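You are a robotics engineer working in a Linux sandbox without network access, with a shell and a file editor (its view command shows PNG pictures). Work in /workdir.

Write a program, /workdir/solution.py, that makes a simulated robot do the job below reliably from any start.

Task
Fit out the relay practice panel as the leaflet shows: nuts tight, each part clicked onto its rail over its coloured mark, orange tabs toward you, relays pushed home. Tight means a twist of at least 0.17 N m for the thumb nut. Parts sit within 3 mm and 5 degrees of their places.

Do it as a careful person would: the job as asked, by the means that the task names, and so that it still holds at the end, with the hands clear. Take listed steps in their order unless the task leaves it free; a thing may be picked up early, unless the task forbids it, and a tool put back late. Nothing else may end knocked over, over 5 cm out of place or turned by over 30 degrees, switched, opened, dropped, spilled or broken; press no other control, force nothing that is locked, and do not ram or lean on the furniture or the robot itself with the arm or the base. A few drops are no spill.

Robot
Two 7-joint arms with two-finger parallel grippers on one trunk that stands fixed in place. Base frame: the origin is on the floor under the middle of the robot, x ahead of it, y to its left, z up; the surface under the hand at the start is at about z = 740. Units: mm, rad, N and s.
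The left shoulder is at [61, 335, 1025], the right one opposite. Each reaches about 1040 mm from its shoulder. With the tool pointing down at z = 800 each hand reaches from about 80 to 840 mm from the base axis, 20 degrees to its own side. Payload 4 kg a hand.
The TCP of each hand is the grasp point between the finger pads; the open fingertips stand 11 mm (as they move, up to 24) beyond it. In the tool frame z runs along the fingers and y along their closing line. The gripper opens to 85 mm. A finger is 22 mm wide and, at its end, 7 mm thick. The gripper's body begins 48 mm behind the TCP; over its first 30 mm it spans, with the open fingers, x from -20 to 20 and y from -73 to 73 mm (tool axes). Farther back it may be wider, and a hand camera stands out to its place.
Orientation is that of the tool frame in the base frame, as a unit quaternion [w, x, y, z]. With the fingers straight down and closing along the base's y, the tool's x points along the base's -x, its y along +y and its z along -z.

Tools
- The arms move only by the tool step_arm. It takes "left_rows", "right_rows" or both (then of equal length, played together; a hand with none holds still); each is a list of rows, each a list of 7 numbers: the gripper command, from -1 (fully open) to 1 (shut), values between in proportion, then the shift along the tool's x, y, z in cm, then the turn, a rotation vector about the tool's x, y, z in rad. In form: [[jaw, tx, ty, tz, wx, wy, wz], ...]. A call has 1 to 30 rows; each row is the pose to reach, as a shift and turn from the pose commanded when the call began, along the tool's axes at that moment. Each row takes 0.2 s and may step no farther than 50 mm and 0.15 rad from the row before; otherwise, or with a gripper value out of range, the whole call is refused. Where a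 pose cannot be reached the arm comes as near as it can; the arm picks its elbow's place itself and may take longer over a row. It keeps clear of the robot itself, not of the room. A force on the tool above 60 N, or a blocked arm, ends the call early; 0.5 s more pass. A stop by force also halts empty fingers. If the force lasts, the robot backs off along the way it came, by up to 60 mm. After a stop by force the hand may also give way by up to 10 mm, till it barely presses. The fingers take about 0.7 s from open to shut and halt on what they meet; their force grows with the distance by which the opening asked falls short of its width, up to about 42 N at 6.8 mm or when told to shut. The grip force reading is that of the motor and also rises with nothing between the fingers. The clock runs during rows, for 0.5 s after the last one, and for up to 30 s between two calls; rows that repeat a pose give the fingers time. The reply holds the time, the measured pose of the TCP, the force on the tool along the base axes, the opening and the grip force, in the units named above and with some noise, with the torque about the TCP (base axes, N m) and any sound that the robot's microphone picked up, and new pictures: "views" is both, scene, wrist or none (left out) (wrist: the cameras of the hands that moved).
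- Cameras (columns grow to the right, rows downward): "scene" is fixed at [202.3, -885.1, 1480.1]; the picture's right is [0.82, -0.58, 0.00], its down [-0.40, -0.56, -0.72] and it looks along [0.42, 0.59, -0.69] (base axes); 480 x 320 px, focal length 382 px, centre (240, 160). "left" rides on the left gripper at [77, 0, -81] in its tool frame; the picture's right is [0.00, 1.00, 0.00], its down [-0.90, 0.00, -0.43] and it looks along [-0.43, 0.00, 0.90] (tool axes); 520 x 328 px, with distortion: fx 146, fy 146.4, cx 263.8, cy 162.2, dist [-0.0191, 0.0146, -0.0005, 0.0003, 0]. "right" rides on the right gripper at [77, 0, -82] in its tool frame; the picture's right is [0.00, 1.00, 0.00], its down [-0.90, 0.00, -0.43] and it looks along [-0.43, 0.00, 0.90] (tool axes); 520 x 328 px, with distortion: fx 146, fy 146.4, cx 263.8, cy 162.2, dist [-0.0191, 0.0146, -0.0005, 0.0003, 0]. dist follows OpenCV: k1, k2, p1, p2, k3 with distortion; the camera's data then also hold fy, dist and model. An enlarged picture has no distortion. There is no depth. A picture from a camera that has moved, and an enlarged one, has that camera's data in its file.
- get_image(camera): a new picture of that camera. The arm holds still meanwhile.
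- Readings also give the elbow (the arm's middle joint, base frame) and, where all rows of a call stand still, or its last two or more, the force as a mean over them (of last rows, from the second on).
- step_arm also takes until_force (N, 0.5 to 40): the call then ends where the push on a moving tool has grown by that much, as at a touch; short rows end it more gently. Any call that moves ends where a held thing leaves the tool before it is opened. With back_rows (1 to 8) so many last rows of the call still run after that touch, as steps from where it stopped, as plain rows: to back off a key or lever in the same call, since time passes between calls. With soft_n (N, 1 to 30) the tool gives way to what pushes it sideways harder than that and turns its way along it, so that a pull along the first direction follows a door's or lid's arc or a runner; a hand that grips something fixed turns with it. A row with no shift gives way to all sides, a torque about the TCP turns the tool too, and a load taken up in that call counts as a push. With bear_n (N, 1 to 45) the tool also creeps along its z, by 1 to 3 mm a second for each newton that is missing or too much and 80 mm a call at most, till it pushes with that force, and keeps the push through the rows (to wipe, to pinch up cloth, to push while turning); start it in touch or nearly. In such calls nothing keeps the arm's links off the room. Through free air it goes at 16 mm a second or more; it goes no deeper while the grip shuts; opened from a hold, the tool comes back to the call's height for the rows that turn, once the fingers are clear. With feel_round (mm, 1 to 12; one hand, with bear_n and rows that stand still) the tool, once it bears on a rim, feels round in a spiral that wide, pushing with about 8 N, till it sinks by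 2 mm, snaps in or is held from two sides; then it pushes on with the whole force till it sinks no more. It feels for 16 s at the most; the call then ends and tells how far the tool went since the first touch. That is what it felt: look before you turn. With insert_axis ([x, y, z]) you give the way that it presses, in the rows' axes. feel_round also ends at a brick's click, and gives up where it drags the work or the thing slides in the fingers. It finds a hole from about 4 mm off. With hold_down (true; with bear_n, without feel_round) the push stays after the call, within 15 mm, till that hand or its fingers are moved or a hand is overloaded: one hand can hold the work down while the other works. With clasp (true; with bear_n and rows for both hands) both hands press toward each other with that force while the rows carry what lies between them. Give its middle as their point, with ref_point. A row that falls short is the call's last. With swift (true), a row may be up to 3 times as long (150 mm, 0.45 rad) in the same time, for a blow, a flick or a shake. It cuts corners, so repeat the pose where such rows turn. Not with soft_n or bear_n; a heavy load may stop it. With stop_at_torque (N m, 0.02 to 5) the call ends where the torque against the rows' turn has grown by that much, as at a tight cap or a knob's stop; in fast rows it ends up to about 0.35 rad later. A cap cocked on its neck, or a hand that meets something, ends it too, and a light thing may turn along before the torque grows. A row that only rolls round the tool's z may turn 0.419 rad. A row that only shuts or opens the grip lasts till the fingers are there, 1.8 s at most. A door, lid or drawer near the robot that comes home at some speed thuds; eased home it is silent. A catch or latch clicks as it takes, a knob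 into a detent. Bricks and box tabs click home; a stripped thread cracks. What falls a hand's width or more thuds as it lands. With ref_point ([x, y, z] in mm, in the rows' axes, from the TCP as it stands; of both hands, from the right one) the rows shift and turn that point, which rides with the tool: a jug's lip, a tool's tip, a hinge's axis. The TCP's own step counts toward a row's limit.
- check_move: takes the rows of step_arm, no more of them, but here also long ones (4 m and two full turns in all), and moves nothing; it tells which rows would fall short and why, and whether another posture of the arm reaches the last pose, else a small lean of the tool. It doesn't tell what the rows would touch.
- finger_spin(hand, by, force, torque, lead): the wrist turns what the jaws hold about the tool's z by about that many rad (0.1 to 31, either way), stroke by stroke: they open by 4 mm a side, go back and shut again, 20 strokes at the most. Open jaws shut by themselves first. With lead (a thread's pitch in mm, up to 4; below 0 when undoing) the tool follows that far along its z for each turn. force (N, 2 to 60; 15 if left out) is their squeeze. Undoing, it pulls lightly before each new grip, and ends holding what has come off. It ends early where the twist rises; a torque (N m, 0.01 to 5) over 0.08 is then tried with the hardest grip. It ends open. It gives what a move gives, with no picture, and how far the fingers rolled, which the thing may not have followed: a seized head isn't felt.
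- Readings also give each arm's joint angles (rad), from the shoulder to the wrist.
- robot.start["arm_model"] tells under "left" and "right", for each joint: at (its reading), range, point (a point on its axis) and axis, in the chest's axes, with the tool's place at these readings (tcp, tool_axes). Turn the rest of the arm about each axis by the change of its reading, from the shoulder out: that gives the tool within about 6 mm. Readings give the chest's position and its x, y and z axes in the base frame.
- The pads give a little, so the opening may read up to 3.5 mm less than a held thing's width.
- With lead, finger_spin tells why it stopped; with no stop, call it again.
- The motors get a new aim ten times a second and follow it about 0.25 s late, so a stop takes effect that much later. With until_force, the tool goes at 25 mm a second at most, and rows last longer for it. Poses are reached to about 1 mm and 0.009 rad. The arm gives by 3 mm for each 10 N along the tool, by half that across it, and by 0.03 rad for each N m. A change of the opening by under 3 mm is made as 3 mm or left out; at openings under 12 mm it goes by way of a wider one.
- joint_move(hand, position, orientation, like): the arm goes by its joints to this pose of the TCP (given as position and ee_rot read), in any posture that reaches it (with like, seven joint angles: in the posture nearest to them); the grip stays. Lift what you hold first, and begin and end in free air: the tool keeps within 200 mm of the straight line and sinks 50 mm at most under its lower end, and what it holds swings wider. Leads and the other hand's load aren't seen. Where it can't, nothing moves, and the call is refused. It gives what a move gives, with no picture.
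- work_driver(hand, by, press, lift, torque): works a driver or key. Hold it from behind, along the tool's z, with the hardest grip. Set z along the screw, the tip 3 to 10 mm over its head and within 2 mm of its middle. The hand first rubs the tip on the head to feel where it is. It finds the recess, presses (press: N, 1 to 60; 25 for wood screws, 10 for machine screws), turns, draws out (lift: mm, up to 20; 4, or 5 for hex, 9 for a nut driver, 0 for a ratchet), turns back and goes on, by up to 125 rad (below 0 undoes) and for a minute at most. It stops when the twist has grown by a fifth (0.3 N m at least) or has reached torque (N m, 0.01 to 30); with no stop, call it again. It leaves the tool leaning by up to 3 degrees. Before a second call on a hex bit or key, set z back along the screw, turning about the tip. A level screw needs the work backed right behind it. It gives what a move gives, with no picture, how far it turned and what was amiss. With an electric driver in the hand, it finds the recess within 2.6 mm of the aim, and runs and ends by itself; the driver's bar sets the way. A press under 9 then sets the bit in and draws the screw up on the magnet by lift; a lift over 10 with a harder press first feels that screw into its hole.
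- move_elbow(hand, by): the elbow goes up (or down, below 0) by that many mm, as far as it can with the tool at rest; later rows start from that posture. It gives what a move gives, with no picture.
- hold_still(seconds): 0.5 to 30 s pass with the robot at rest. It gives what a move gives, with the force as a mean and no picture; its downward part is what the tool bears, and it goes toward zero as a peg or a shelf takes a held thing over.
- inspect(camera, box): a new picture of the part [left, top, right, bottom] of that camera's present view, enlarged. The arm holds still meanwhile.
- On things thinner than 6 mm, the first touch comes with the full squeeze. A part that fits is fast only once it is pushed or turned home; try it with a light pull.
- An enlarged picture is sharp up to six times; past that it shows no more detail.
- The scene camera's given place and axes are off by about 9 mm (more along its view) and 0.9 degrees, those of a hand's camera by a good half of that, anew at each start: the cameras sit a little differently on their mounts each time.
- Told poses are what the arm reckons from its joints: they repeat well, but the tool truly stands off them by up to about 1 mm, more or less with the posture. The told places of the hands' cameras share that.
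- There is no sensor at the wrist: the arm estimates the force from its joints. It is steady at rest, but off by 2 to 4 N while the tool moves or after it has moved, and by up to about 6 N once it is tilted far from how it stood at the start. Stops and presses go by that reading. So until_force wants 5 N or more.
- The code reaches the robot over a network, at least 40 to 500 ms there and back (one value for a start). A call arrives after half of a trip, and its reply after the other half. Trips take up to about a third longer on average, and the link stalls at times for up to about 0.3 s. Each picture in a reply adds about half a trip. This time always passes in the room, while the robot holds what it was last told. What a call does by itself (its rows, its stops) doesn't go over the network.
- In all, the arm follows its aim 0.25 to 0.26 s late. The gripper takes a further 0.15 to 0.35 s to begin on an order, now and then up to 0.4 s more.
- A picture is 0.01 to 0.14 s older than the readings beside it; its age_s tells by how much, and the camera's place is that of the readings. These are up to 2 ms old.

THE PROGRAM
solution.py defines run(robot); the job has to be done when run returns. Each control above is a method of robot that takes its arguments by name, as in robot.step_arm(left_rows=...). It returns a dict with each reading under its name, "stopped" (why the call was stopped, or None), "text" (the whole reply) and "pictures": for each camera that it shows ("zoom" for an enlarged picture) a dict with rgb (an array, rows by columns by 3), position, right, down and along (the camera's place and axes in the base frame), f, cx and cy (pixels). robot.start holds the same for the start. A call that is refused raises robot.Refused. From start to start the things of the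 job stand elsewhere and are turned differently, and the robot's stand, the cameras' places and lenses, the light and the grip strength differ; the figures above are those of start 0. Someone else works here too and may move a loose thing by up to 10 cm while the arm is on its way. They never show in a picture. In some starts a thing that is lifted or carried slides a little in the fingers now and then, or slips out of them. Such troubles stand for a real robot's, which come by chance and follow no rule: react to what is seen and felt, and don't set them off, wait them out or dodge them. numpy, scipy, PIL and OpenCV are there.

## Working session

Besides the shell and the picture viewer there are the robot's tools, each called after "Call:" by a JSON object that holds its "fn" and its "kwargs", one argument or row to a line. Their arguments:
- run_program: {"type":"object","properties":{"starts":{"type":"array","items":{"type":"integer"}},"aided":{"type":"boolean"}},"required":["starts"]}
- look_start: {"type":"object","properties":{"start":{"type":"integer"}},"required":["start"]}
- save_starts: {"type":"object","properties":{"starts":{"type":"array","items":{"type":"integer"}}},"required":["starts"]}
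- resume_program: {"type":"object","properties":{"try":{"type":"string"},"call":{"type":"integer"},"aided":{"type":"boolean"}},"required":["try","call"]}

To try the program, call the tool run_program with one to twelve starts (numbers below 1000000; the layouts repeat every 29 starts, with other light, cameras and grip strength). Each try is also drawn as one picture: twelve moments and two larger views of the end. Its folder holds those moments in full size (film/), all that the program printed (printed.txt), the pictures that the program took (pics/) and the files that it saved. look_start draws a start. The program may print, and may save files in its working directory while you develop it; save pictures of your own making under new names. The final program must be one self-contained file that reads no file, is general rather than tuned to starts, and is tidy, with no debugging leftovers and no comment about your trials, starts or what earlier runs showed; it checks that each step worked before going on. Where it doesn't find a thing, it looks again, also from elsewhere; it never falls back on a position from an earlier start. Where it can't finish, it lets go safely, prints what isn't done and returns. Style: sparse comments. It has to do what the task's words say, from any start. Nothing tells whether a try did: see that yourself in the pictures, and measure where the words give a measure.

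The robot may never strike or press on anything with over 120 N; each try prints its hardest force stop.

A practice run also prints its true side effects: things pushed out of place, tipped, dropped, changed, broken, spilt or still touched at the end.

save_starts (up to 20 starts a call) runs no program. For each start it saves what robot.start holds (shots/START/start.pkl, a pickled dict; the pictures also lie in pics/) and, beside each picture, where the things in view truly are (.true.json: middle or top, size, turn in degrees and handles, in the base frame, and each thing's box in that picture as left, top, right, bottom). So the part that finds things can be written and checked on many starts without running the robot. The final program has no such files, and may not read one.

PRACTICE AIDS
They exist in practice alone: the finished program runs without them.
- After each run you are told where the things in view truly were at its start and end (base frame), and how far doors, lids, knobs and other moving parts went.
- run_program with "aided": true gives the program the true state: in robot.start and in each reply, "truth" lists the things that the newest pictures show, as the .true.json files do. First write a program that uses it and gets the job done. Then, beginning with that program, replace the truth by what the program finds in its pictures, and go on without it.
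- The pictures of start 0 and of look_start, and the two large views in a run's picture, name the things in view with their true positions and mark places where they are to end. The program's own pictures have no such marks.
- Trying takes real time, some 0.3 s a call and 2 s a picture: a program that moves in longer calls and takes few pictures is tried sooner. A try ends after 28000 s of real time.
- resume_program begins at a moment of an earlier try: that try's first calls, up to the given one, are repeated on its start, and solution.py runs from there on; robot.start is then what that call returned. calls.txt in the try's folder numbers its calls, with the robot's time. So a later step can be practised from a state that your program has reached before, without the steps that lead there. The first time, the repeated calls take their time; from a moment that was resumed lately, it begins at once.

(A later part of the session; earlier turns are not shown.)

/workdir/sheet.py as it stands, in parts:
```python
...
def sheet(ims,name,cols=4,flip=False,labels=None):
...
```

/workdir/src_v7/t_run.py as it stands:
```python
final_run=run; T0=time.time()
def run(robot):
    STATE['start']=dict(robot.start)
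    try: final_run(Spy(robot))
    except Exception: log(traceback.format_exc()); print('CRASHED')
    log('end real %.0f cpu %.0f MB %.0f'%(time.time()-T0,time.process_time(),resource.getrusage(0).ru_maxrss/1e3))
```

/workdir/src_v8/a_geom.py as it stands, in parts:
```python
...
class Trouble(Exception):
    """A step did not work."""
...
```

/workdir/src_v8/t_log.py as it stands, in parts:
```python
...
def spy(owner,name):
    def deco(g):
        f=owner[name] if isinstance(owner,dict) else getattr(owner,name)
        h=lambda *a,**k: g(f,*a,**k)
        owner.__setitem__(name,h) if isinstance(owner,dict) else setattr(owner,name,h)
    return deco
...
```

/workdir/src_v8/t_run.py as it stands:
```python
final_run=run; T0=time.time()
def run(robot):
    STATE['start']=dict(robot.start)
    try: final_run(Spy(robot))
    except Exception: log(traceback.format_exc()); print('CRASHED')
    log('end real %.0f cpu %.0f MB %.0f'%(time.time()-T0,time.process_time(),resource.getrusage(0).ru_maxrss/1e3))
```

View /workdir/v/seq.png

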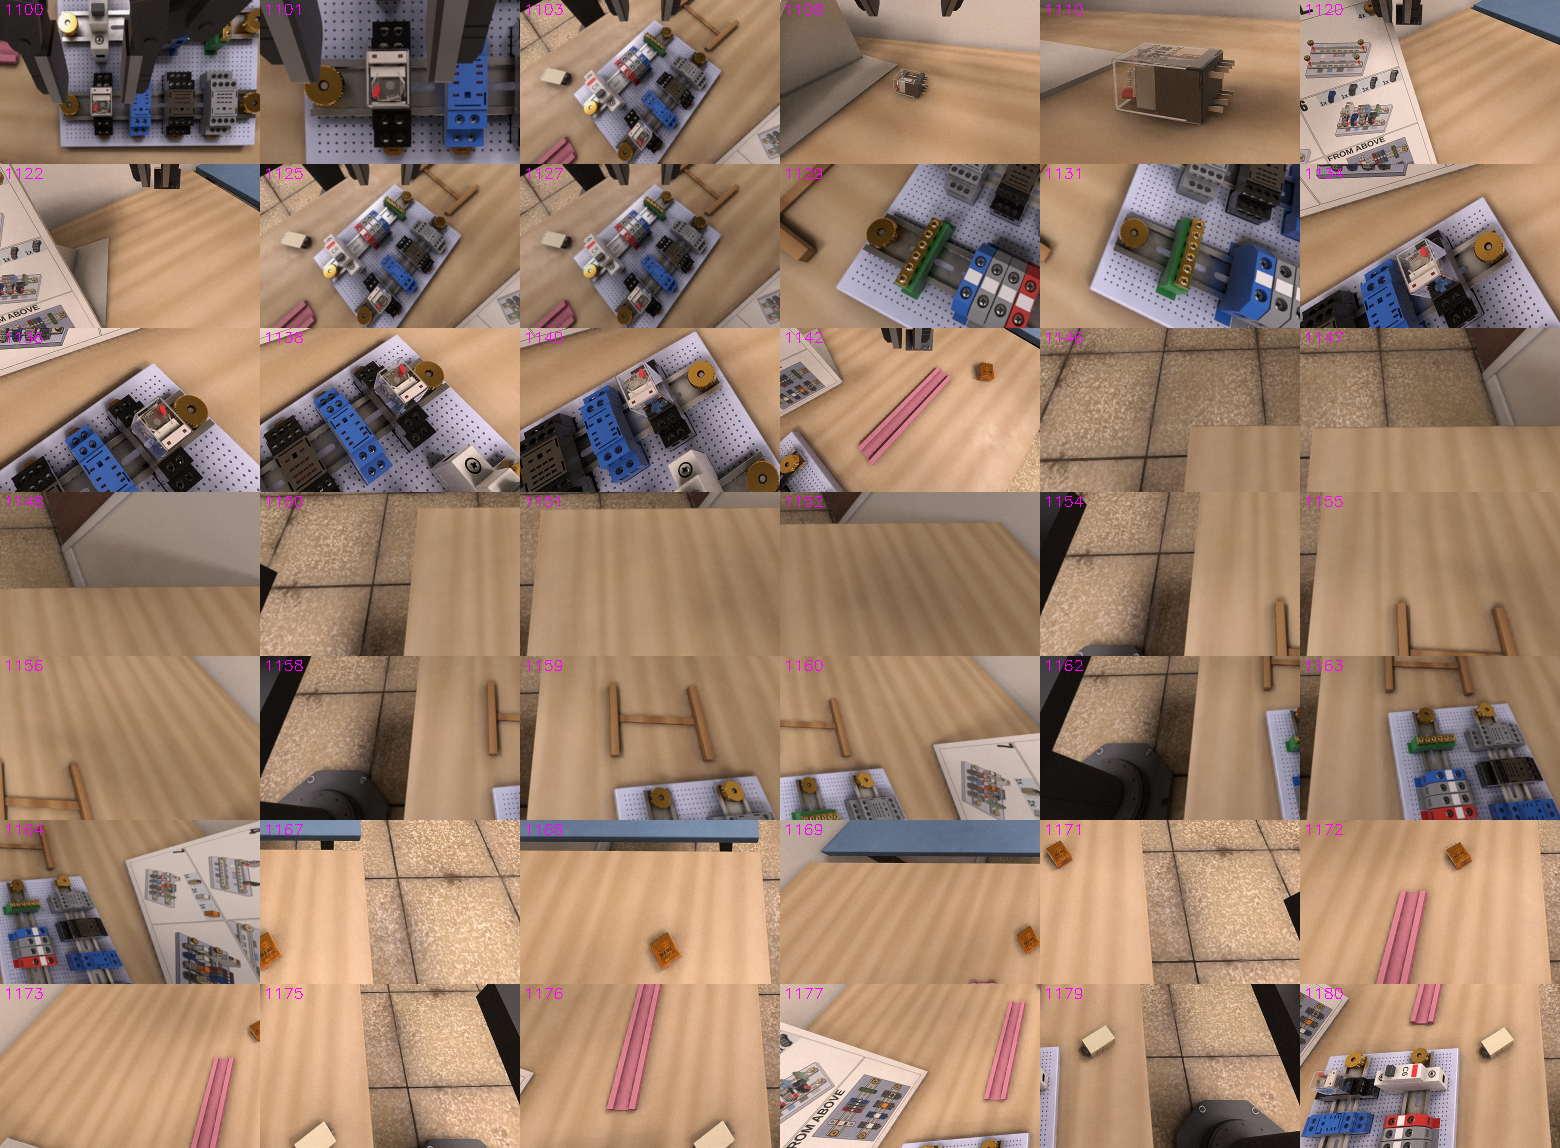

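```bash
cd /workdir && python3 - <<'E'
import cv2,glob,numpy as np
from sheet import sheet
d='runs/036_start136/pics/'
ims=[cv2.imread(d+f'{n}_zoom.png')[::-1,::-1,::-1] for n in (1108,1110,1120,1122,1142)]
big=lambda i:cv2.resize(i,(780,490),interpolation=cv2.INTER_CUBIC)
f=cv2.imread('runs/036_start136/film.png')[...,::-1]
g=lambda i:(255*(i/255.)**.6).astype(np.uint8)
sheet([big(ims[0]),big(ims[1]),g(big(ims[2][0:100,80:240])),g(big(ims[3][0:100,230:390])),g(big(ims[4][0:100,170:330])),g(big(f[800:900,890:1050]))],'v/t.png',cols=2)
E
cat src/g_plan.py
```

```text
# ---------------------------------------------------------------- planning

Hold = collections.namedtuple("Hold", "cost arm grip frame room")  # frame: the pose of the part
HAND_OVER, SET_ASIDE = 3.0, 12.0  # costs, on the scale of the grips' costs
HOVER = 95.0
BACK_OFF = shift(z=-60)
HANDLES = [shift(x, y, STRIP) @ grip.tool for x in (0, -106, 106) for y in (RAIL_Y, -RAIL_Y)
           for grip in KINDS["rail"].grips if grip.cost == 0 and grip.tool[2, 2] < 0]


def cheapest(holds):
    return min(filter(None, holds), key=lambda hold: hold.cost, default=None)


@functools.lru_cache(None)
def go_together(a, b):
    """Whether two hands can have these grips on one part at once."""
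    if a.tool[:3, 2] @ b.tool[:3, 2] > 0.1:
        return False
    return all(room(hand(a.width + open_a, a.tool @ shift(z=-back_a)),
                    hand(b.width + open_b, b.tool @ shift(z=-back_b))) > 2
               for open_a, back_a, open_b, back_b in ((0, 0, 0, 0), (12, 0, 14, 0), (12, 15, 0, 0), (0, 0, 14, 15)))


class Planner(Bench):
    """Chooses hands, grips and ways."""

    def __init__(self, robot):
        super().__init__(robot)
        self.setbacks = collections.Counter()

    def hold(self, arm, grip, frame, obstacles, tilt=0.85):
        """A hold on a part at a pose, if the hand gets there and has room to open."""
        tool = frame @ grip.tool
        if -tool[2, 2] < np.cos(tilt) or lowest(hand(grip.width, tool)) < TABLE + 1:
            return None
        if not arm.chain.spans(shift(z=55) @ tool) or not arm.reaches(tool):
            return None
        free = room(hand(grip.width + 9, tool) + hand(grip.width, tool)[:1], obstacles)
        free = min(free, room(hand(grip.width + 20, shift(z=40) @ tool), self.fixtures[:1]))
        stretch = arm.chain.stretch(tool)
        cost = grip.cost + self.setbacks[arm, grip] + 0.4 * max(0, 6 - free) + 0.02 * max(0, stretch - 670)
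        if free > 0.7 and arm.reaches(arm.eased(shift(z=HOVER) @ tool)):
            return Hold(cost, arm, grip, frame, free)
        return None

    def free_spots(self, near, radius, without=None, count=5):
        """Places on the table, well within reach, with room around them."""
        free = np.minimum(depth_in(~footprint(self.obstacles(without))), depth_in(self.top) - 45)
        merit = np.minimum(free, radius + 35) - 0.08 * np.linalg.norm(MAP - near[:2], axis=2)
        merit -= 0.3 * abs(self.inward(MAP)).max(2)
        merit[(free < radius) | (abs(MAP - (500, 0)) > (190, 450)).any(2)] = -np.inf
        spots = []
        while len(spots) < count and merit.max() > -np.inf:
            spots.append(MAP[np.unravel_index(merit.argmax(), merit.shape)])
            merit[np.linalg.norm(MAP - spots[-1], axis=2) < 70] = -np.inf
        return spots

    def meeting(self, giver, given, taken, shape, spots):
        """A pose of a part in the air at which one hand can give it to the other."""
        taker = self.other(giver)
        across = unit(given.tool[:3, 2] - taken.tool[:3, 2]) * taker.side
        lined_up = pose(axes=Rotation.align_vectors([Y], [across])[0].as_matrix()) @ pose(-shape.middle)
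        turns = [turn(z=yaw) @ turn(y=roll) @ lined_up for yaw in (0, -0.5, 0.5) for roll in np.arange(16) * PI / 8]

        def ease(frame):
            a, b = (frame @ given.tool)[:3], (frame @ taken.tool)[:3]
            return (a + b)[:, 2] @ (0.3, 0, -1) + abs(a - b)[1, 2] + 0.2 * (a + b)[2, 0]

        turns, obstacles = sorted(turns, key=ease)[:-9:-1], self.obstacles(giver.load)
        for spot, turned in itertools.product(spots, turns):
            for height in (115, 190):
                frame = shift(*spot, TABLE + height) @ turned
                bodies = hand(given.width + 12, frame @ given.tool) + hand(taken.width + 14, frame @ taken.tool)
                if lowest(bodies) < TABLE + 30 or room(bodies + [(shape, frame)], obstacles) < 25:
                    continue
                if all(arm.reaches(frame @ grip.tool @ back) for back in (BACK_OFF, np.eye(4))
                       for arm, grip in ((taker, taken), (giver, given))):
                    return frame
                break
        return None

    def ways(self, step, near):
        """Gives a function that tells the next hold, with the whole cost, from a grip on a part to its seat."""
        obstacles = self.obstacles()
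        spots = self.free_spots(np.array([480, 0.5 * near[1]]), 15, count=3) + [(470, 0)]

        @functools.lru_cache(None)
        def way_on(arm, grip, hand_overs=2):
            if not hand_overs:
                return cheapest(self.hold(arm, grip, self.plate @ step.seat @ twin, obstacles, 0.56)
                                for twin in step.kind.twins)
            best = way_on(arm, grip, hand_overs - 1)
            limit = best.cost if best else SET_ASIDE
            if limit < hand_overs * HAND_OVER + 0.5:
                return best
            grips = [g for g in step.kind.grips if hand_overs == 1 or g.cost < 1.5 and go_together(grip, g)]
            onward = [(hold.cost + HAND_OVER + self.setbacks[self.other(arm), taken], taken) for taken in grips
                      if (hold := way_on(self.other(arm), taken, hand_overs - 1))]
            for cost, taken in sorted(onward, key=lambda item: item[0] + 0.1 * item[1].cost):
                if cost < limit and go_together(grip, taken):
                    frame = self.meeting(arm, grip, taken, step.kind.shape, spots)
                    if frame is not None:
                        return Hold(cost, self.other(arm), taken, frame, 0)
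            return best

        return way_on

    def picks(self, thing):
        """The holds on a part where it lies. As a last resort the fingers come askew and turn it as they shut."""
        obstacles = self.obstacles(thing)
        twists = (0, 0.35, 0.7, 1.05) if thing.shape is NUT else (0, 0.35)
        for grips, twist in [(thing.kind.grips, 0)] + [(nips(thing.shape), twist) for twist in twists]:
            frames = [pose(thing.middle) @ turn(z=a) @ pose(-thing.middle) @ thing.frame for a in {twist, -twist}]
            holds = [self.hold(*choice, obstacles) for choice in itertools.product(self.arms, grips, frames)]
            if any(holds):
                return sorted(filter(None, holds), key=lambda hold: hold.cost)
        return []

    def best_pick(self, thing, way_on):
        holds = self.picks(thing)[:16]
        best = holds[0]._replace(cost=holds[0].cost + SET_ASIDE) if holds else None
        for hand_overs, hold in itertools.product(range(3), holds):
            if hold.cost + hand_overs * HAND_OVER < best.cost and (onward := way_on(hold.arm, hold.grip, hand_overs)):
                best = cheapest([best, hold._replace(cost=hold.cost + onward.cost)])
        return best

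    def lay_down(self, arm, way_on, rests):
        """Where to put down what a hand holds, if possible so that it can go on from there."""
        kind, obstacles, best = arm.load.kind, self.obstacles(), None
        rests = [(rest, TABLE + max(0, 2 + lowest([(kind.shape, rest)]) - lowest(hand(arm.gap, rest @ arm.grip.tool))))
                 for rest in rests if (rest @ arm.grip.tool)[2, 2] < -0.6]
        for spot in self.free_spots(np.array([460, 0.4 * arm.tool[1, 3]]), min(kind.shape.radius, 30) + 8, count=14):
            frames = [frame for rest, level in rests for frame in all_headings(kind.shape, rest, spot, level, 8)
                      if clearance(kind.shape, frame, obstacles) > 8]
            hold = cheapest(self.hold(arm, arm.grip, frame, obstacles, 0.95) for frame in frames)
            if hold:
                again = way_on and self.best_pick(Thing(kind, hold.frame), way_on)
                best = cheapest([best, hold._replace(cost=again.cost if again else SET_ASIDE)])
                if best.cost < SET_ASIDE or not way_on:
                    break
        return best

    def slide_path(self, end_cost):
        """Poses through which the plate can slide, round what is in the way, to where end_cost is least."""
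        def grid(half):
            return 4.0 * np.dstack(np.mgrid[-half:half + 1, -half:half + 1])

        def overlaps(mask, margin):
            local = sample(mask.astype(np.float32), (grid(85) + self.plate[:2, 3] - MAP_CORNER)[..., ::-1] / CELL)
            shapes = ((abs(grid(44) @ rotation(a * Z)[:2, :2]) < (125 + margin, 100 + margin)).all(2) for a in angles)
            return np.array([cv2.filter2D(local, -1, np.float32(s))[45:-45, 45:-45] for s in shapes]).round(2)

        angles = wrap(np.arange(72) * PI / 36)
        places = grid(40) + self.plate[:2, 3]
        blocked = footprint(self.fixtures + [thing.body for thing in self.loose])
        blocked |= (depth_in(~self.top) > 45) | (MAP[..., 0] < 195)
        toll = 1 + 0.2 * overlaps(blocked, 10) + 4 * overlaps(blocked, 3) + 0.004 * overlaps(~self.top, 0)
        ahead = np.float32([end_cost(places, a) for a in angles]) + overlaps(~self.top, 5) + 3 * toll
        for _ in range(160):
            beside = ndimage.minimum_filter(ahead, footprint=ndimage.generate_binary_structure(3, 1), mode="nearest")
            beside[[0, -1]] = np.minimum(beside[[0, -1]], ahead[[-1, 0]])
            ahead = np.minimum(ahead, beside + toll)
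        cells = [np.array([round(heading(self.plate) * 36 / PI), 40, 40])]
        while True:
            near = np.clip(cells[-1] + np.int_([0 * X, X, -X, Y, -Y, Z, -Z]), (-999, 0, 0), (999, 80, 80))
            best = ahead[near[:, 0] % 72, near[:, 1], near[:, 2]].argmin()
            if best == 0:
                break
            cells.append(near[best])
        cells = np.array([(heading(self.plate) * 36 / PI, 40, 40)] * 2 + cells[1:] + cells[-1:] * 2)
        return [shift(*self.plate[:2, 3] + 4 * (xy - 40), self.plate[2, 3]) @ turn(z=k * PI / 36)
                for k, xy in ((row[0], row[1:]) for row in ndimage.uniform_filter1d(cells, 3, axis=0))]

    def stroke(self, path):
        """The hand, and the grip on a rail, that take the plate farthest along a path."""
        options = []
        obstacles = self.fixtures + [thing.body for thing in self.loose]
        on_plate = [body for body in self.panel() if body[0] is not RAIL]
        for arm, handle in itertools.product(self.arms, HANDLES):
            joints = arm.chain.solve(self.plate @ handle)
            if joints is None or room(hand(46, self.plate @ handle), on_plate) < 1.5:
                continue
            tools = []
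            for frame in path:
                last, joints = joints, arm.chain.solve(frame @ handle)
                if joints is None or abs(joints - last)[6] > 1 or room(hand(46, frame @ handle), obstacles) < 5:
                    break
                tools.append(frame @ handle)
            options.append((len(tools) - abs(handle[0, 3]) / 200, arm, handle, tools))
        if not any(option[3] for option in options):
            raise Trouble("no hand can take hold of the plate")
        return max(options, key=lambda option: option[0])[1:]
```

View /workdir/v/t.png

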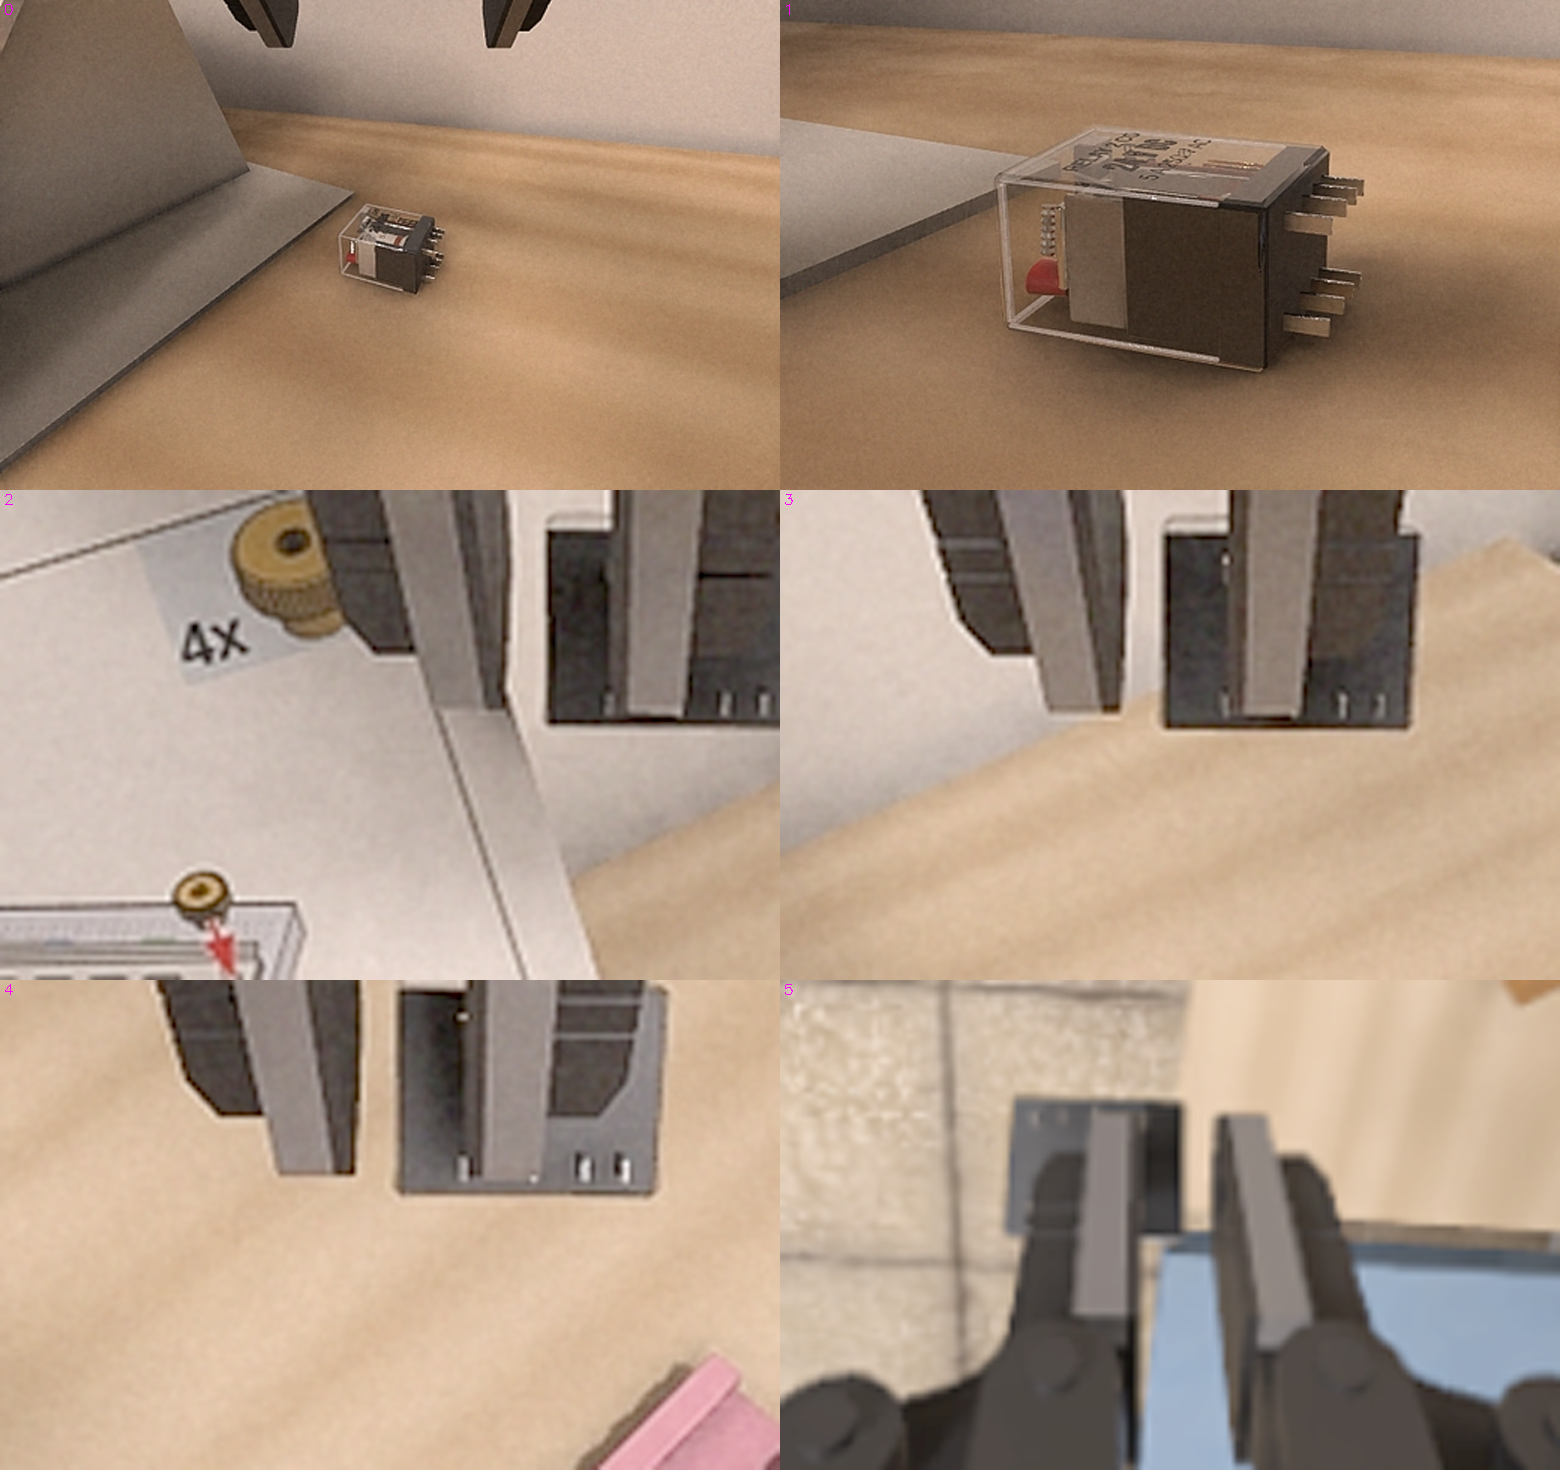

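```bash
cd /workdir && cat off.py dry.py; for r in 028_start78 024_start49; do grep -n -A7 "pick clear relay \[ *8" runs/$r/log.txt | cut -c1-200; done; grep -h "pick .*\(relay\|timer\).* y\[ *0 *0 *-\?1\]" runs/02[2-8]*/log.txt | cut -c1-160
cat > src/t_e7.py <<'E'


@spy(Fitter,'fit_part')
def _(f,b,st):
    if len(b.fitted)>=3: raise Trouble('enough')
    return f(b,st)
E
./mk.sh src/t_log.py src/t_e7.py src/t_run.py
```

```text
import pickle,time,glob,sys
exec(''.join(open(f).read() for f in sorted(glob.glob('/workdir/src/[a-h]_*.py'))))
from sheet import sheet
np.set_printoptions(precision=2,suppress=True,linewidth=200)
def load(d): return View(d['picture'],d['camera'],d['tool'],hand(d.get('gap',85),d['tool'])[:2])
def draw(v,items,im=None,k=1):
    im=cv2.resize(v.rgb,None,fx=k,fy=k,interpolation=cv2.INTER_CUBIC) if im is None else im
    for s,T in items:
        for u in v.edges(s,T)[1]: cv2.circle(im,tuple(((u+.5)*k-.5).round().astype(int)),0,(0,255,0),-1)
    return im
import json
def pic(run,n,E,name='left',s=0,gap=85):
    f=glob.glob(f'/workdir/runs/{run}/pics/{n:03d}_zoom.json')[0]; p=json.load(open(f)); p['rgb']=cv2.imread(f[:-4]+'png')[...,::-1].copy()
    st=pickle.load(open(f'/workdir/shots/{s}/start.pkl','rb'))
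    class R: start=st
    a=Arm(R,name); told=told_pose(p); tool=told@inv(a.mount)
    return View(p,told@E,tool,hand(gap,tool)[:2])
def ortho(v,T,o,a,b,ha,hb,k=6,grid=5):
    A=np.arange(-ha*k,ha*k+1)/k; B=np.arange(hb*k,-hb*k-1,-1)/k
    im=sample(v.rgb,v.project(apply(T,np.array(o,float)+A[None,:,None]*np.array(a)+B[:,None,None]*np.array(b)))).copy()
    for i in np.nonzero(A%grid==0)[0]:
        for j in np.nonzero(B%grid==0)[0]: cv2.circle(im,(int(i),int(j)),1,(255,0,255) if A[i]==0 or B[j]==0 else (0,255,0),-1)
    return im
def survey(s):
    cal=pickle.load(open(f'runs/cal{s}.pkl','rb')); D=pickle.load(open(f'runs/008_start{s}/data.pkl','rb')); vs=[]
    for n,d in D['survey']:
        v=load(d); v.camera=v.camera@cal[n]; v.arm=n; vs.append(v)
    return vs,cal['left_plate'],D['truth']
def prep(vs):
    for n in ('left','right'):
        my=[v for v in vs if v.arm==n]; w=wood_tint(my[1::3])
        for v in my: v.wood=w
NAME={k:n for n,k in KINDS.items()}
def records(run,files=6):
    out=[]
    for n in sorted(glob.glob(f'/workdir/runs/{run}/data*.pkl'))[:files]:
        f=open(n,'rb')
        while True:
            try: out.append(pickle.load(f))
            except EOFError: break
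    return out
def V(d):
    v=View(dict(rgb=cv2.imdecode(d['png'],1),f=d['f'],cx=d['c'][0]+.5,cy=d['c'][1]+.5),d['camera'],d['tool'],hand(d['gap'],d['tool'])[:2]+[(globals()[n],f) for n,f in d['blockers']],d['wood']); v.truth=d['truth']; v.n=d['n']; v.gap=d['gap']; return v
def grid(ims,name='v/a.png',cols=3):
    h,w=max(i.shape[0] for i in ims),max(i.shape[1] for i in ims); W=np.zeros(((len(ims)+cols-1)//cols*h,min(cols,len(ims))*w,3),np.uint8)
    for k,i in enumerate(ims): W[k//cols*h:k//cols*h+i.shape[0],k%cols*w:k%cols*w+i.shape[1]]=i
    cv2.imwrite('/workdir/'+name,W[...,::-1])
def bench(run):
    d=[d for t,d in records(run) if t=='bench'][0]
    class R: start=d['start']
    b=(globals().get('Fitter') or globals().get('Planner') or Bench)(R); b.plate=d['plate']; b.top=d['top']; b.fixtures=[(globals()[n],f) for n,f in d['fixtures']]; b.loose=[]
    for n,f,v,l in d['loose']: t=Thing(KINDS[n],f,l); t.votes=v; b.loose.append(t)
    for a,(e,w) in zip(b.arms,d['arms']): a.mount_error=e; a.wood=w; a.tool=a.aim=a.home; a.joints=a.chain.solve(a.home)
    b.truth=d['start'].get('truth'); return b
cv2.setNumThreads(1)
exec(open('off.py').read())
import os,traceback
short=lambda k:''.join(w[:2] for w in NAME[k].split())
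OUT=[]; S=dict(rows=0)
def call(a,c,**k):
    r=dict(stopped=None,text='snap'); a.clicked=True
    if c=='step_arm':
        last=a.aim
        for row in k[a.name+'_rows']:
            p=a.aim@nudge(np.array(row[1:])*(10,10,10,1,1,1)); d=apart(last,p); last=p; S['rows']+=1
            if d[0]>50 or d[1]>.15: OUT.append('STEP!')
        a.tool=p
        if k.get('until_force')==6: a.tool=shift(z=9)@p; r['stopped']='touch'
        j=a.chain.solve(a.tool); a.joints=a.joints if j is None else j
        a.gap=a.asked or S['w']
    if c=='finger_spin': r['stopped']='rose to the torque'
    return r
Arm.call=call; Arm.look=lambda *a,**k:None; Arm.swing=lambda a,t:None
fit=lambda s,g,*a,**k:(g,.7); fit_in_hand=lambda s,g,v:(g,.7); track_plate=lambda s,v,g:g; is_gone=lambda *a:False; Thing.orient=lambda *a:False
t_=Fitter.take
def take(b,a,t,g): S['w']=g.width; t_(b,a,t,g)
Fitter.take=take
p_=Fitter.pick
def pick(b,t,h): OUT.append('%s:%s%.0f'%(short(t.kind),h.arm.name[0],h.cost)); p_(b,t,h)
Fitter.pick=pick
s_=Fitter.stroke
def stroke(b,path):
    S['w']=35; x=s_(b,path); obs=b.fixtures+[t.body for t in b.loose]; OUT.append('[slide %d/%d room %.0f]'%(len(x[2]),len(path),min(clearance(PLATE,p,obs) for p in path))); return x
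Fitter.stroke=stroke
l_=Fitter.lay_down
def lay(b,a,*w):
    h=l_(b,a,*w); OUT.append('ASIDE')
    if h: S['aside']=Thing(a.load.kind,h.frame)
    return h
Fitter.lay_down=lay
def search(b,*p):
    if 'aside' in S: b.loose.append(S.pop('aside'))
Fitter.search=search
Arm.look=lambda a,*r,**k:type('V',(),dict(tool=a.tool,carried=lambda s,x:s))(); edge_score=lambda *a:.7
m_=Arm.move
def move(a,rows):
    if a.load:
        d=min(r[0,3] for r in rows)-S['front']
        if d<30 and d<min(a.aim[0,3],rows[-1][0,3])-S['front']-8: OUT.append('{edge %.0f}'%d)
    return m_(a,rows)
Arm.move=move
def ti(s,*a): OUT.append('<%s %s>'%(a[0],[x.name for x in traceback.extract_stack()[-4:-1]])); Exception.__init__(s,*a)
Trouble.__init__=ti
for r in sys.argv[1:]:
    b=bench(os.path.basename(r)); OUT.clear(); t0=time.time(); S['rows']=0; S['front']=MAP[b.top][:,0].min()
    try:
        for st in STEPS:
            if any(t.kind is st.kind for t in b.loose): b.fit_part(st)
            else: b.fitted.append(Thing(st.kind,st.seat))
        b.turn_to_face(); b.clear_hands()
    except Trouble: OUT.append('FAILED')
    print(r[9:],'%.0fs %d rows'%(time.time()-t0,S['rows']),' '.join(k for k,_ in itertools.groupby(OUT))[:600],flush=True)
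 910  2290 pick clear relay [ 725.6 -230.7  750.3] right y[ 0  0 -1] z[-1.  -0.2 -0. ] w42 cost 19.00 room 17.32
2336  5050 pick timer [780.4 -70.4 750.6] right y[ 0  0 -1] z[-1.   0.2  0. ] w57 cost 12.47 room 6.04
1147  2672 pick timer [773.6 -86.6 750.7] right y[ 0  0 -1] z[-1.   0.2  0. ] w57 cost 12.21 room 14.56
1055  2141 pick timer [ 629.9 -346.6  750.6] right y[0 0 1] z[-1.  0.  0.] w57 cost 9.49 room 7.39
1589  2972 pick amber relay [ 482.2 -315.2  750.5] right y[0 0 1] z[-1.  0.  0.] w42 cost 9.00 room 10.48
1046  2146 pick timer [ 791.7 -287.   750.6] right y[0 0 1] z[-1.   0.2  0. ] w57 cost 12.00 room 30.00
1035  2134 pick clear relay [ 922.2 -356.3  750.3] right y[0 0 1] z[-0.7  0.7  0. ] w42 cost 14.78 room 13.23
```

Call:
{"fn": "run_program", "kwargs": {
  "starts": [90,136],
  "aided": true
}}

```text
start 90: the program ran to its end; ended at 585 s after 271 calls; force stops 0; side effects: none; picture: runs/037_start90/film.png
truly, at the start (base frame, mm): perforated plate middle [505.0, -6.0, 760.0], turned -94.0 degrees; mounting rail middle [492.0, 203.0, 760.0], turned -9.0 degrees; mounting rail middle [503.0, 272.0, 760.0], turned -9.0 degrees; thumb nut middle [334.0, 420.0, 749.0], turned -169.0 degrees; thumb nut middle [317.0, 522.0, 749.0], turned 29.0 degrees; thumb nut middle [352.0, 277.0, 749.0], turned -157.0 degrees; thumb nut middle [504.0, 432.0, 749.0], turned 41.0 degrees; wide black relay base middle [346.0, -129.0, 754.0], turned -15.0 degrees; narrow black relay base middle [568.0, -202.0, 751.0], turned 108.0 degrees; grey relay base middle [388.0, -468.0, 754.0], turned 149.0 degrees; blue relay base middle [420.0, -224.0, 751.0], turned -176.0 degrees; circuit breaker middle [534.0, 350.0, 778.0], turned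 -88.0 degrees; earth bar middle [598.0, 410.0, 748.0], turned -92.0 degrees; grey terminal block middle [635.0, -186.0, 746.0], turned -29.0 degrees; blue terminal block middle [552.0, -475.0, 746.0], turned 11.0 degrees; red terminal block middle [395.0, -331.0, 746.0], turned -14.0 degrees
truly, at the end (base frame, mm): perforated plate middle [504.0, -6.0, 760.0], turned -94.0 degrees; mounting rail middle [457.0, -2.0, 767.0], turned 86.0 degrees; mounting rail middle [551.0, -9.0, 767.0], turned -93.0 degrees; thumb nut middle [334.0, 420.0, 749.0], turned -169.0 degrees; thumb nut middle [557.0, 99.0, 773.0], turned 24.0 degrees; thumb nut middle [352.0, 277.0, 749.0], turned -157.0 degrees; thumb nut middle [504.0, 432.0, 749.0], turned 41.0 degrees; wide black relay base middle [346.0, -129.0, 754.0], turned -15.0 degrees; narrow black relay base middle [568.0, -202.0, 751.0], turned 108.0 degrees; grey relay base middle [388.0, -468.0, 754.0], turned 149.0 degrees; blue relay base middle [420.0, -224.0, 751.0], turned -176.0 degrees; circuit breaker middle [534.0, 350.0, 778.0], turned -88.0 degrees; earth bar middle [598.0, 410.0, 748.0], turned -92.0 degrees; grey terminal block middle [635.0, -186.0, 746.0], turned -29.0 degrees; blue terminal block middle [552.0, -475.0, 746.0], turned 11.0 degrees; red terminal block middle [395.0, -331.0, 746.0], turned -14.0 degrees
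Stopped: enough. Not done: fit the thumb nut; fit the thumb nut; fit the thumb nut; fit the circuit breaker; fit the earth bar; fit the red block; fit the grey block; fit the grey block; fit the blue block; fit the narrow black base; fit the blue base; fit the wide black base; fit the grey base; fit the clear relay; fit the clear relay; fit the amber relay; fit the timer; turn the orange tabs toward the robot

start 136: the program ran to its end; ended at 658 s after 297 calls; force stops 0; side effects: none; picture: runs/037_start136/film.png
truly, at the start (base frame, mm): perforated plate middle [669.0, -40.0, 760.0], turned 89.0 degrees; mounting rail middle [623.0, 143.0, 760.0], turned -3.0 degrees; mounting rail middle [627.0, 213.0, 760.0], turned -3.0 degrees; thumb nut middle [502.0, 376.0, 749.0], turned 22.0 degrees; thumb nut middle [818.0, 307.0, 749.0], turned 42.0 degrees; thumb nut middle [678.0, 408.0, 749.0], turned 96.0 degrees; thumb nut middle [477.0, 279.0, 749.0], turned 83.0 degrees; wide black relay base middle [660.0, -571.0, 754.0], turned -123.0 degrees; narrow black relay base middle [495.0, 1.0, 751.0], turned -144.0 degrees; grey relay base middle [508.0, -309.0, 754.0], turned 78.0 degrees; blue relay base middle [769.0, -550.0, 751.0], turned -17.0 degrees; circuit breaker middle [717.0, 300.0, 778.0], turned -115.0 degrees; earth bar middle [582.0, 321.0, 748.0], turned 161.0 degrees; grey terminal block middle [500.0, -415.0, 746.0], turned -166.0 degrees; blue terminal block middle [738.0, -303.0, 746.0], turned -173.0 degrees; red terminal block middle [821.0, -400.0, 746.0], turned 133.0 degrees
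truly, at the end (base frame, mm): perforated plate middle [655.0, -40.0, 760.0], turned 94.0 degrees; mounting rail middle [607.0, -43.0, 767.0], turned -86.0 degrees; mounting rail middle [702.0, -36.0, 767.0], turned -86.0 degrees; thumb nut middle [568.0, 371.0, 749.0], turned 21.0 degrees; thumb nut middle [818.0, 307.0, 749.0], turned 42.0 degrees; thumb nut middle [678.0, 408.0, 749.0], turned 96.0 degrees; thumb nut middle [616.0, -151.0, 773.0], turned 77.0 degrees; wide black relay base middle [660.0, -571.0, 754.0], turned -123.0 degrees; narrow black relay base middle [495.0, 1.0, 751.0], turned -144.0 degrees; grey relay base middle [508.0, -309.0, 754.0], turned 78.0 degrees; blue relay base middle [769.0, -550.0, 751.0], turned -17.0 degrees; circuit breaker middle [717.0, 300.0, 778.0], turned -115.0 degrees; earth bar middle [582.0, 321.0, 748.0], turned 161.0 degrees; grey terminal block middle [500.0, -415.0, 746.0], turned -166.0 degrees; blue terminal block middle [738.0, -303.0, 746.0], turned -173.0 degrees; red terminal block middle [821.0, -400.0, 746.0], turned 133.0 degrees
Stopped: enough. Not done: fit the thumb nut; fit the thumb nut; fit the thumb nut; fit the circuit breaker; fit the earth bar; fit the red block; fit the grey block; fit the grey block; fit the blue block; fit the narrow black base; fit the blue base; fit the wide black base; fit the grey base; fit the clear relay; fit the clear relay; fit the amber relay; fit the timer; turn the orange tabs toward the robot
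```

```bash
cd /workdir && grep mount runs/037_start90/log.txt; tail -32 runs/037_start90/log.txt | cut -c1-170; cat > solution.py <<'E'
import numpy as np
def show(tag, r):
    print(tag, r["stopped"], r["left_position"], r["left_wrist_force"], r["left_finger_gap"], r["left_joint angles"])
def run(robot):
    print(robot.start["text"][:900])
    show("start", robot.start)
    show("still", robot.hold_still(seconds=1))
    robot.inspect(camera="left", box=[160, 130, 370, 262])
    jaw = 1 - 2 * 33 / 85
    show("up", robot.step_arm(left_rows=[[jaw, 0, 0, -1.0, 0, 0, 0]] * 3))
    for k in range(10):
        r = robot.step_arm(left_rows=[[jaw, 0, 0, 0.2, 0, 0, 0]] * 3)
        show("down", r)
        if r["left_wrist_force"][2] > 20: break
    robot.inspect(camera="left", box=[160, 130, 370, 262])
E
```

```text
  59    59 mount [4.1 1.7 0.3] [505.   -5.4 760. ] -93.98 0.41
  76    86 mount [-1.1  3.4  5.5] [503.5  -5.6 759.9] -93.97 0.34
 176   272   touch [ 0.5 -0.1 -0.3  0.1 -0.2 -0. ] F [-0.7  0.9  1.1]
 180   275   SEATED [-0.7 -0.4  0.   0.   0.   0.1] 0.70
 180   275 ===== rail real 248 cpu 59
 182   278 pick rail [491.5 203.2 759.8] left y[0 1 0] z[ 0.  0. -1.] w35 cost 0.80 room 11.00
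 189   289   take [ 0.1 -0.7  0.1  0.2  0.1  0.2] gap 34.80 F [-0.9 -0.2  0.8]
 192   292   held [ 0.4  0.1 -0.   0.  -0.  -0.1] 0.65
 192   292 seat left y[0 1 0] z[-0.  0. -1.] w35
 195   297   held [ 0.1  0.  -0.   0.  -0.  -0.2] 0.70
 199   301   held [-0.   0.  -0.   0.  -0.   0.1] 0.64
 202   307   touch [-0.2  0.1  0.1  0.  -0.2 -0.1] F [-1.   0.2 -0.9]
 206   310   SEATED [-0.4 -0.  -0.   0.   0.  -0. ] 0.67
 206   310 ===== thumb nut real 282 cpu 62
 209   320 pick thumb nut [316.7 521.9 749. ] left y[1 0 0] z[ 0.  0. -1.] w23 cost 1.60 room 30.00
 217   338   take [-0.1 -0.2  0.5 -0.1 -0.1 -0. ] gap 23.90 F [-0.9  1.4 -0.3]
 220   342   held [-0.4  0.1 -0.   0.   0.  -0. ] 0.78
 220   342 seat left y[1 0 0] z[ 0. -0. -1.] w23
 223   345   held [-0. -0. -0.  0.  0. -0.] 0.63
 227   349   held [-0. -0. -0.  0.  0. -0.] 0.63
 230   354   touch [ 0.1 -0.3  6.2 -0.1  0.2  0.1] F [-0.4 -1.4  1. ]
 234   358   SEATED [ -0.3  -0.4   5.8   0.   -0.1 -43.4] 0.56
 237   360   SEATED [ 0.   0.   6.4  0.  -0.  -0. ] 0.50
 241   430   spin 17.98 6 35.10 [-0.9  1.2  0.2] [-0.11, -0.18, -0.1]
 246   435   SEATED [-0.   0.   3.6 -0.   0.  -0. ] 0.57
 250   511   spin 15.88 6 34.00 [-0.6  0.9  1.3] [-0.06, -0.1, -0.1]
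 255   516   SEATED [ 0. -0.  1. -0.  0. -0.] 0.62
 259   557      > finger_spin the twist at the wrist rose to the torque asked for []
 259   557   spin 4.00 4 35.10 [-1.1  0.8 -0.8] [0.03, -0.13, -0.04]
 264   562   SEATED [ 0.  -0.   0.8 -0.  -0.   0. ] 0.72
 268   578      > finger_spin the twist at the wrist rose to the torque asked for []
 268   578   spin 0.14 2 35.10 [-0.9  0.   0.3] [0.25, -0.21, -0.1]
 270   581 TROUBLE enough @ _run_module_as_main _run_code <module> run run
 271   584 end real 524 cpu 66 MB 252
```

Call:
{"fn": "resume_program", "kwargs": {
  "try": "036_start90",
  "call": 243
}}

```text
start 90: the program ran to its end; ended at 409 s after 14 calls; force stops 0; side effects: kit nut01 is still touched; picture: runs/038_start90/film.png
truly, at the start (base frame, mm): perforated plate middle [505.0, -6.0, 760.0], turned -94.0 degrees; mounting rail middle [492.0, 203.0, 760.0], turned -9.0 degrees; mounting rail middle [503.0, 272.0, 760.0], turned -9.0 degrees; thumb nut middle [334.0, 420.0, 749.0], turned -169.0 degrees; thumb nut middle [317.0, 522.0, 749.0], turned 29.0 degrees; thumb nut middle [352.0, 277.0, 749.0], turned -157.0 degrees; thumb nut middle [504.0, 432.0, 749.0], turned 41.0 degrees; wide black relay base middle [346.0, -129.0, 754.0], turned -15.0 degrees; narrow black relay base middle [568.0, -202.0, 751.0], turned 108.0 degrees; grey relay base middle [388.0, -468.0, 754.0], turned 149.0 degrees; blue relay base middle [420.0, -224.0, 751.0], turned -176.0 degrees; circuit breaker middle [534.0, 350.0, 778.0], turned -88.0 degrees; earth bar middle [598.0, 410.0, 748.0], turned -92.0 degrees; grey terminal block middle [635.0, -186.0, 746.0], turned -29.0 degrees; blue terminal block middle [552.0, -475.0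, 746.0], turned 11.0 degrees; red terminal block middle [395.0, -331.0, 746.0], turned -14.0 degrees
truly, at the end (base frame, mm): perforated plate middle [504.0, -6.0, 760.0], turned -94.0 degrees; mounting rail middle [458.0, -3.0, 767.0], turned -94.0 degrees; mounting rail middle [552.0, -9.0, 767.0], turned 86.0 degrees; thumb nut middle [334.0, 420.0, 749.0], turned -169.0 degrees; thumb nut middle [559.0, 99.0, 779.0], turned -40.0 degrees; thumb nut middle [352.0, 277.0, 749.0], turned -157.0 degrees; thumb nut middle [504.0, 432.0, 749.0], turned 41.0 degrees; wide black relay base middle [346.0, -129.0, 754.0], turned -15.0 degrees; narrow black relay base middle [568.0, -202.0, 751.0], turned 108.0 degrees; grey relay base middle [388.0, -468.0, 754.0], turned 149.0 degrees; blue relay base middle [420.0, -224.0, 751.0], turned -176.0 degrees; circuit breaker middle [534.0, 350.0, 778.0], turned -88.0 degrees; earth bar middle [598.0, 410.0, 748.0], turned -92.0 degrees; grey terminal block middle [635.0, -186.0, 746.0], turned -29.0 degrees; blue terminal block middle [552.0, -475.0, 746.0], turned 11.0 degrees; red terminal block middle [395.0, -331.0, 746.0], turned -14.0 degrees
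clock: 393.1
left_position: [563.8, 97.7, 810.6]
left_ee_rot: [-0.001, 0.731, 0.683, 0.001]
left_wrist_force: [-2.0, 1.2, 1.9]
left_torque: [0.08, -0.13, -0.07]
left_finger_gap: 32.5
left_grip_force: 0.8
left_joint angles: [0.656, 0.838, 0.408, 1.428, -0.37, 0.953, -1.656]
left_elbow: [312.9, 143.1, 1304.1]
right_position: [399.9, -450.2, 1029.7]
right_ee_rot: [-0.001, 0.681, 0.733, -0.001]
right_wrist_force: [1.8, -1.5, 0.3]
right_torque: [0.18, 0.41, -0.19]
right_finger_gap: 85.1
right_grip_force: 0.1
right_joint angles: [-0.703, 0.178, -0.426, 1.735, 0.077, 1.248, 1.902]
right_elbow: [111.0, -381.0, 1439.1]
left joints allow a turn about the tool's z of: [5.76, -1.745]
chest position: [0.1, -0.0, 1024.8]
chest axes: [[1.0, 0.0, 0.0], [0.0, 1.0, 0.0], [0.0, 0.0, 1.0]]
stopped in row 3 (left hand): the force on the tool changed by as much as was asked; the commanded pose now lies on the
start stopped in row 3 (left hand): the force on the tool changed by as much as was asked; the commanded pose now lies on the row's line, as far along as the tool got [563.8, 97.7, 810.6] [-2.0, 1.2, 1.9] 32.5 [0.656, 0.838, 0.408, 1.428, -0.37, 0.953, -1.656]
still None [563.8, 97.4, 810.7] [-1.9, 0.5, 1.5] 32.5 [0.656, 0.838, 0.408, 1.428, -0.37, 0.951, -1.656]
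up None [563.8, 98.0, 820.4] [0.5, 0.7, 0.1] 32.5 [0.66, 0.824, 0.414, 1.422, -0.363, 0.969, -1.662]
down None [564.1, 97.8, 818.3] [0.0, 0.5, 0.1] 32.5 [0.658, 0.827, 0.412, 1.424, -0.365, 0.965, -1.66]
down None [563.9, 97.8, 816.4] [-0.1, 0.5, 0.7] 32.5 [0.658, 0.829, 0.412, 1.426, -0.367, 0.96, -1.66]
down None [564.5, 98.0, 814.2] [-0.8, 0.1, 0.7] 32.5 [0.658, 0.833, 0.41, 1.426, -0.368, 0.956, -1.658]
down None [564.1, 97.8, 812.1] [-0.4, 0.3, 1.0] 32.5 [0.656, 0.836, 0.408, 1.428, -0.368, 0.953, -1.658]
down None [564.6, 97.8, 811.0] [-0.2, 0.3, 2.9] 32.5 [0.656, 0.838, 0.408, 1.428, -0.37, 0.949, -1.656]
down None [564.8, 97.8, 810.8] [-1.4, 0.7, 6.8] 32.5 [0.654, 0.84, 0.408, 1.424, -0.37, 0.953, -1.656]
down None [564.8, 97.8, 810.7] [-1.9, 1.0, 8.6] 32.9 [0.654, 0.841, 0.407, 1.422, -0.37, 0.955, -1.656]
down None [565.0, 97.8, 810.5] [-2.7, 1.5, 12.0] 32.9 [0.653, 0.841, 0.407, 1.421, -0.372, 0.956, -1.655]
down None [565.0, 97.7, 810.5] [-2.7, 2.4, 15.2] 32.9 [0.653, 0.841, 0.407, 1.421, -0.37, 0.956, -1.655]
down None [564.9, 97.6, 810.3] [-3.3, 2.8, 18.5] 33.2 [0.651, 0.843, 0.407, 1.419, -0.372, 0.958, -1.655]
```

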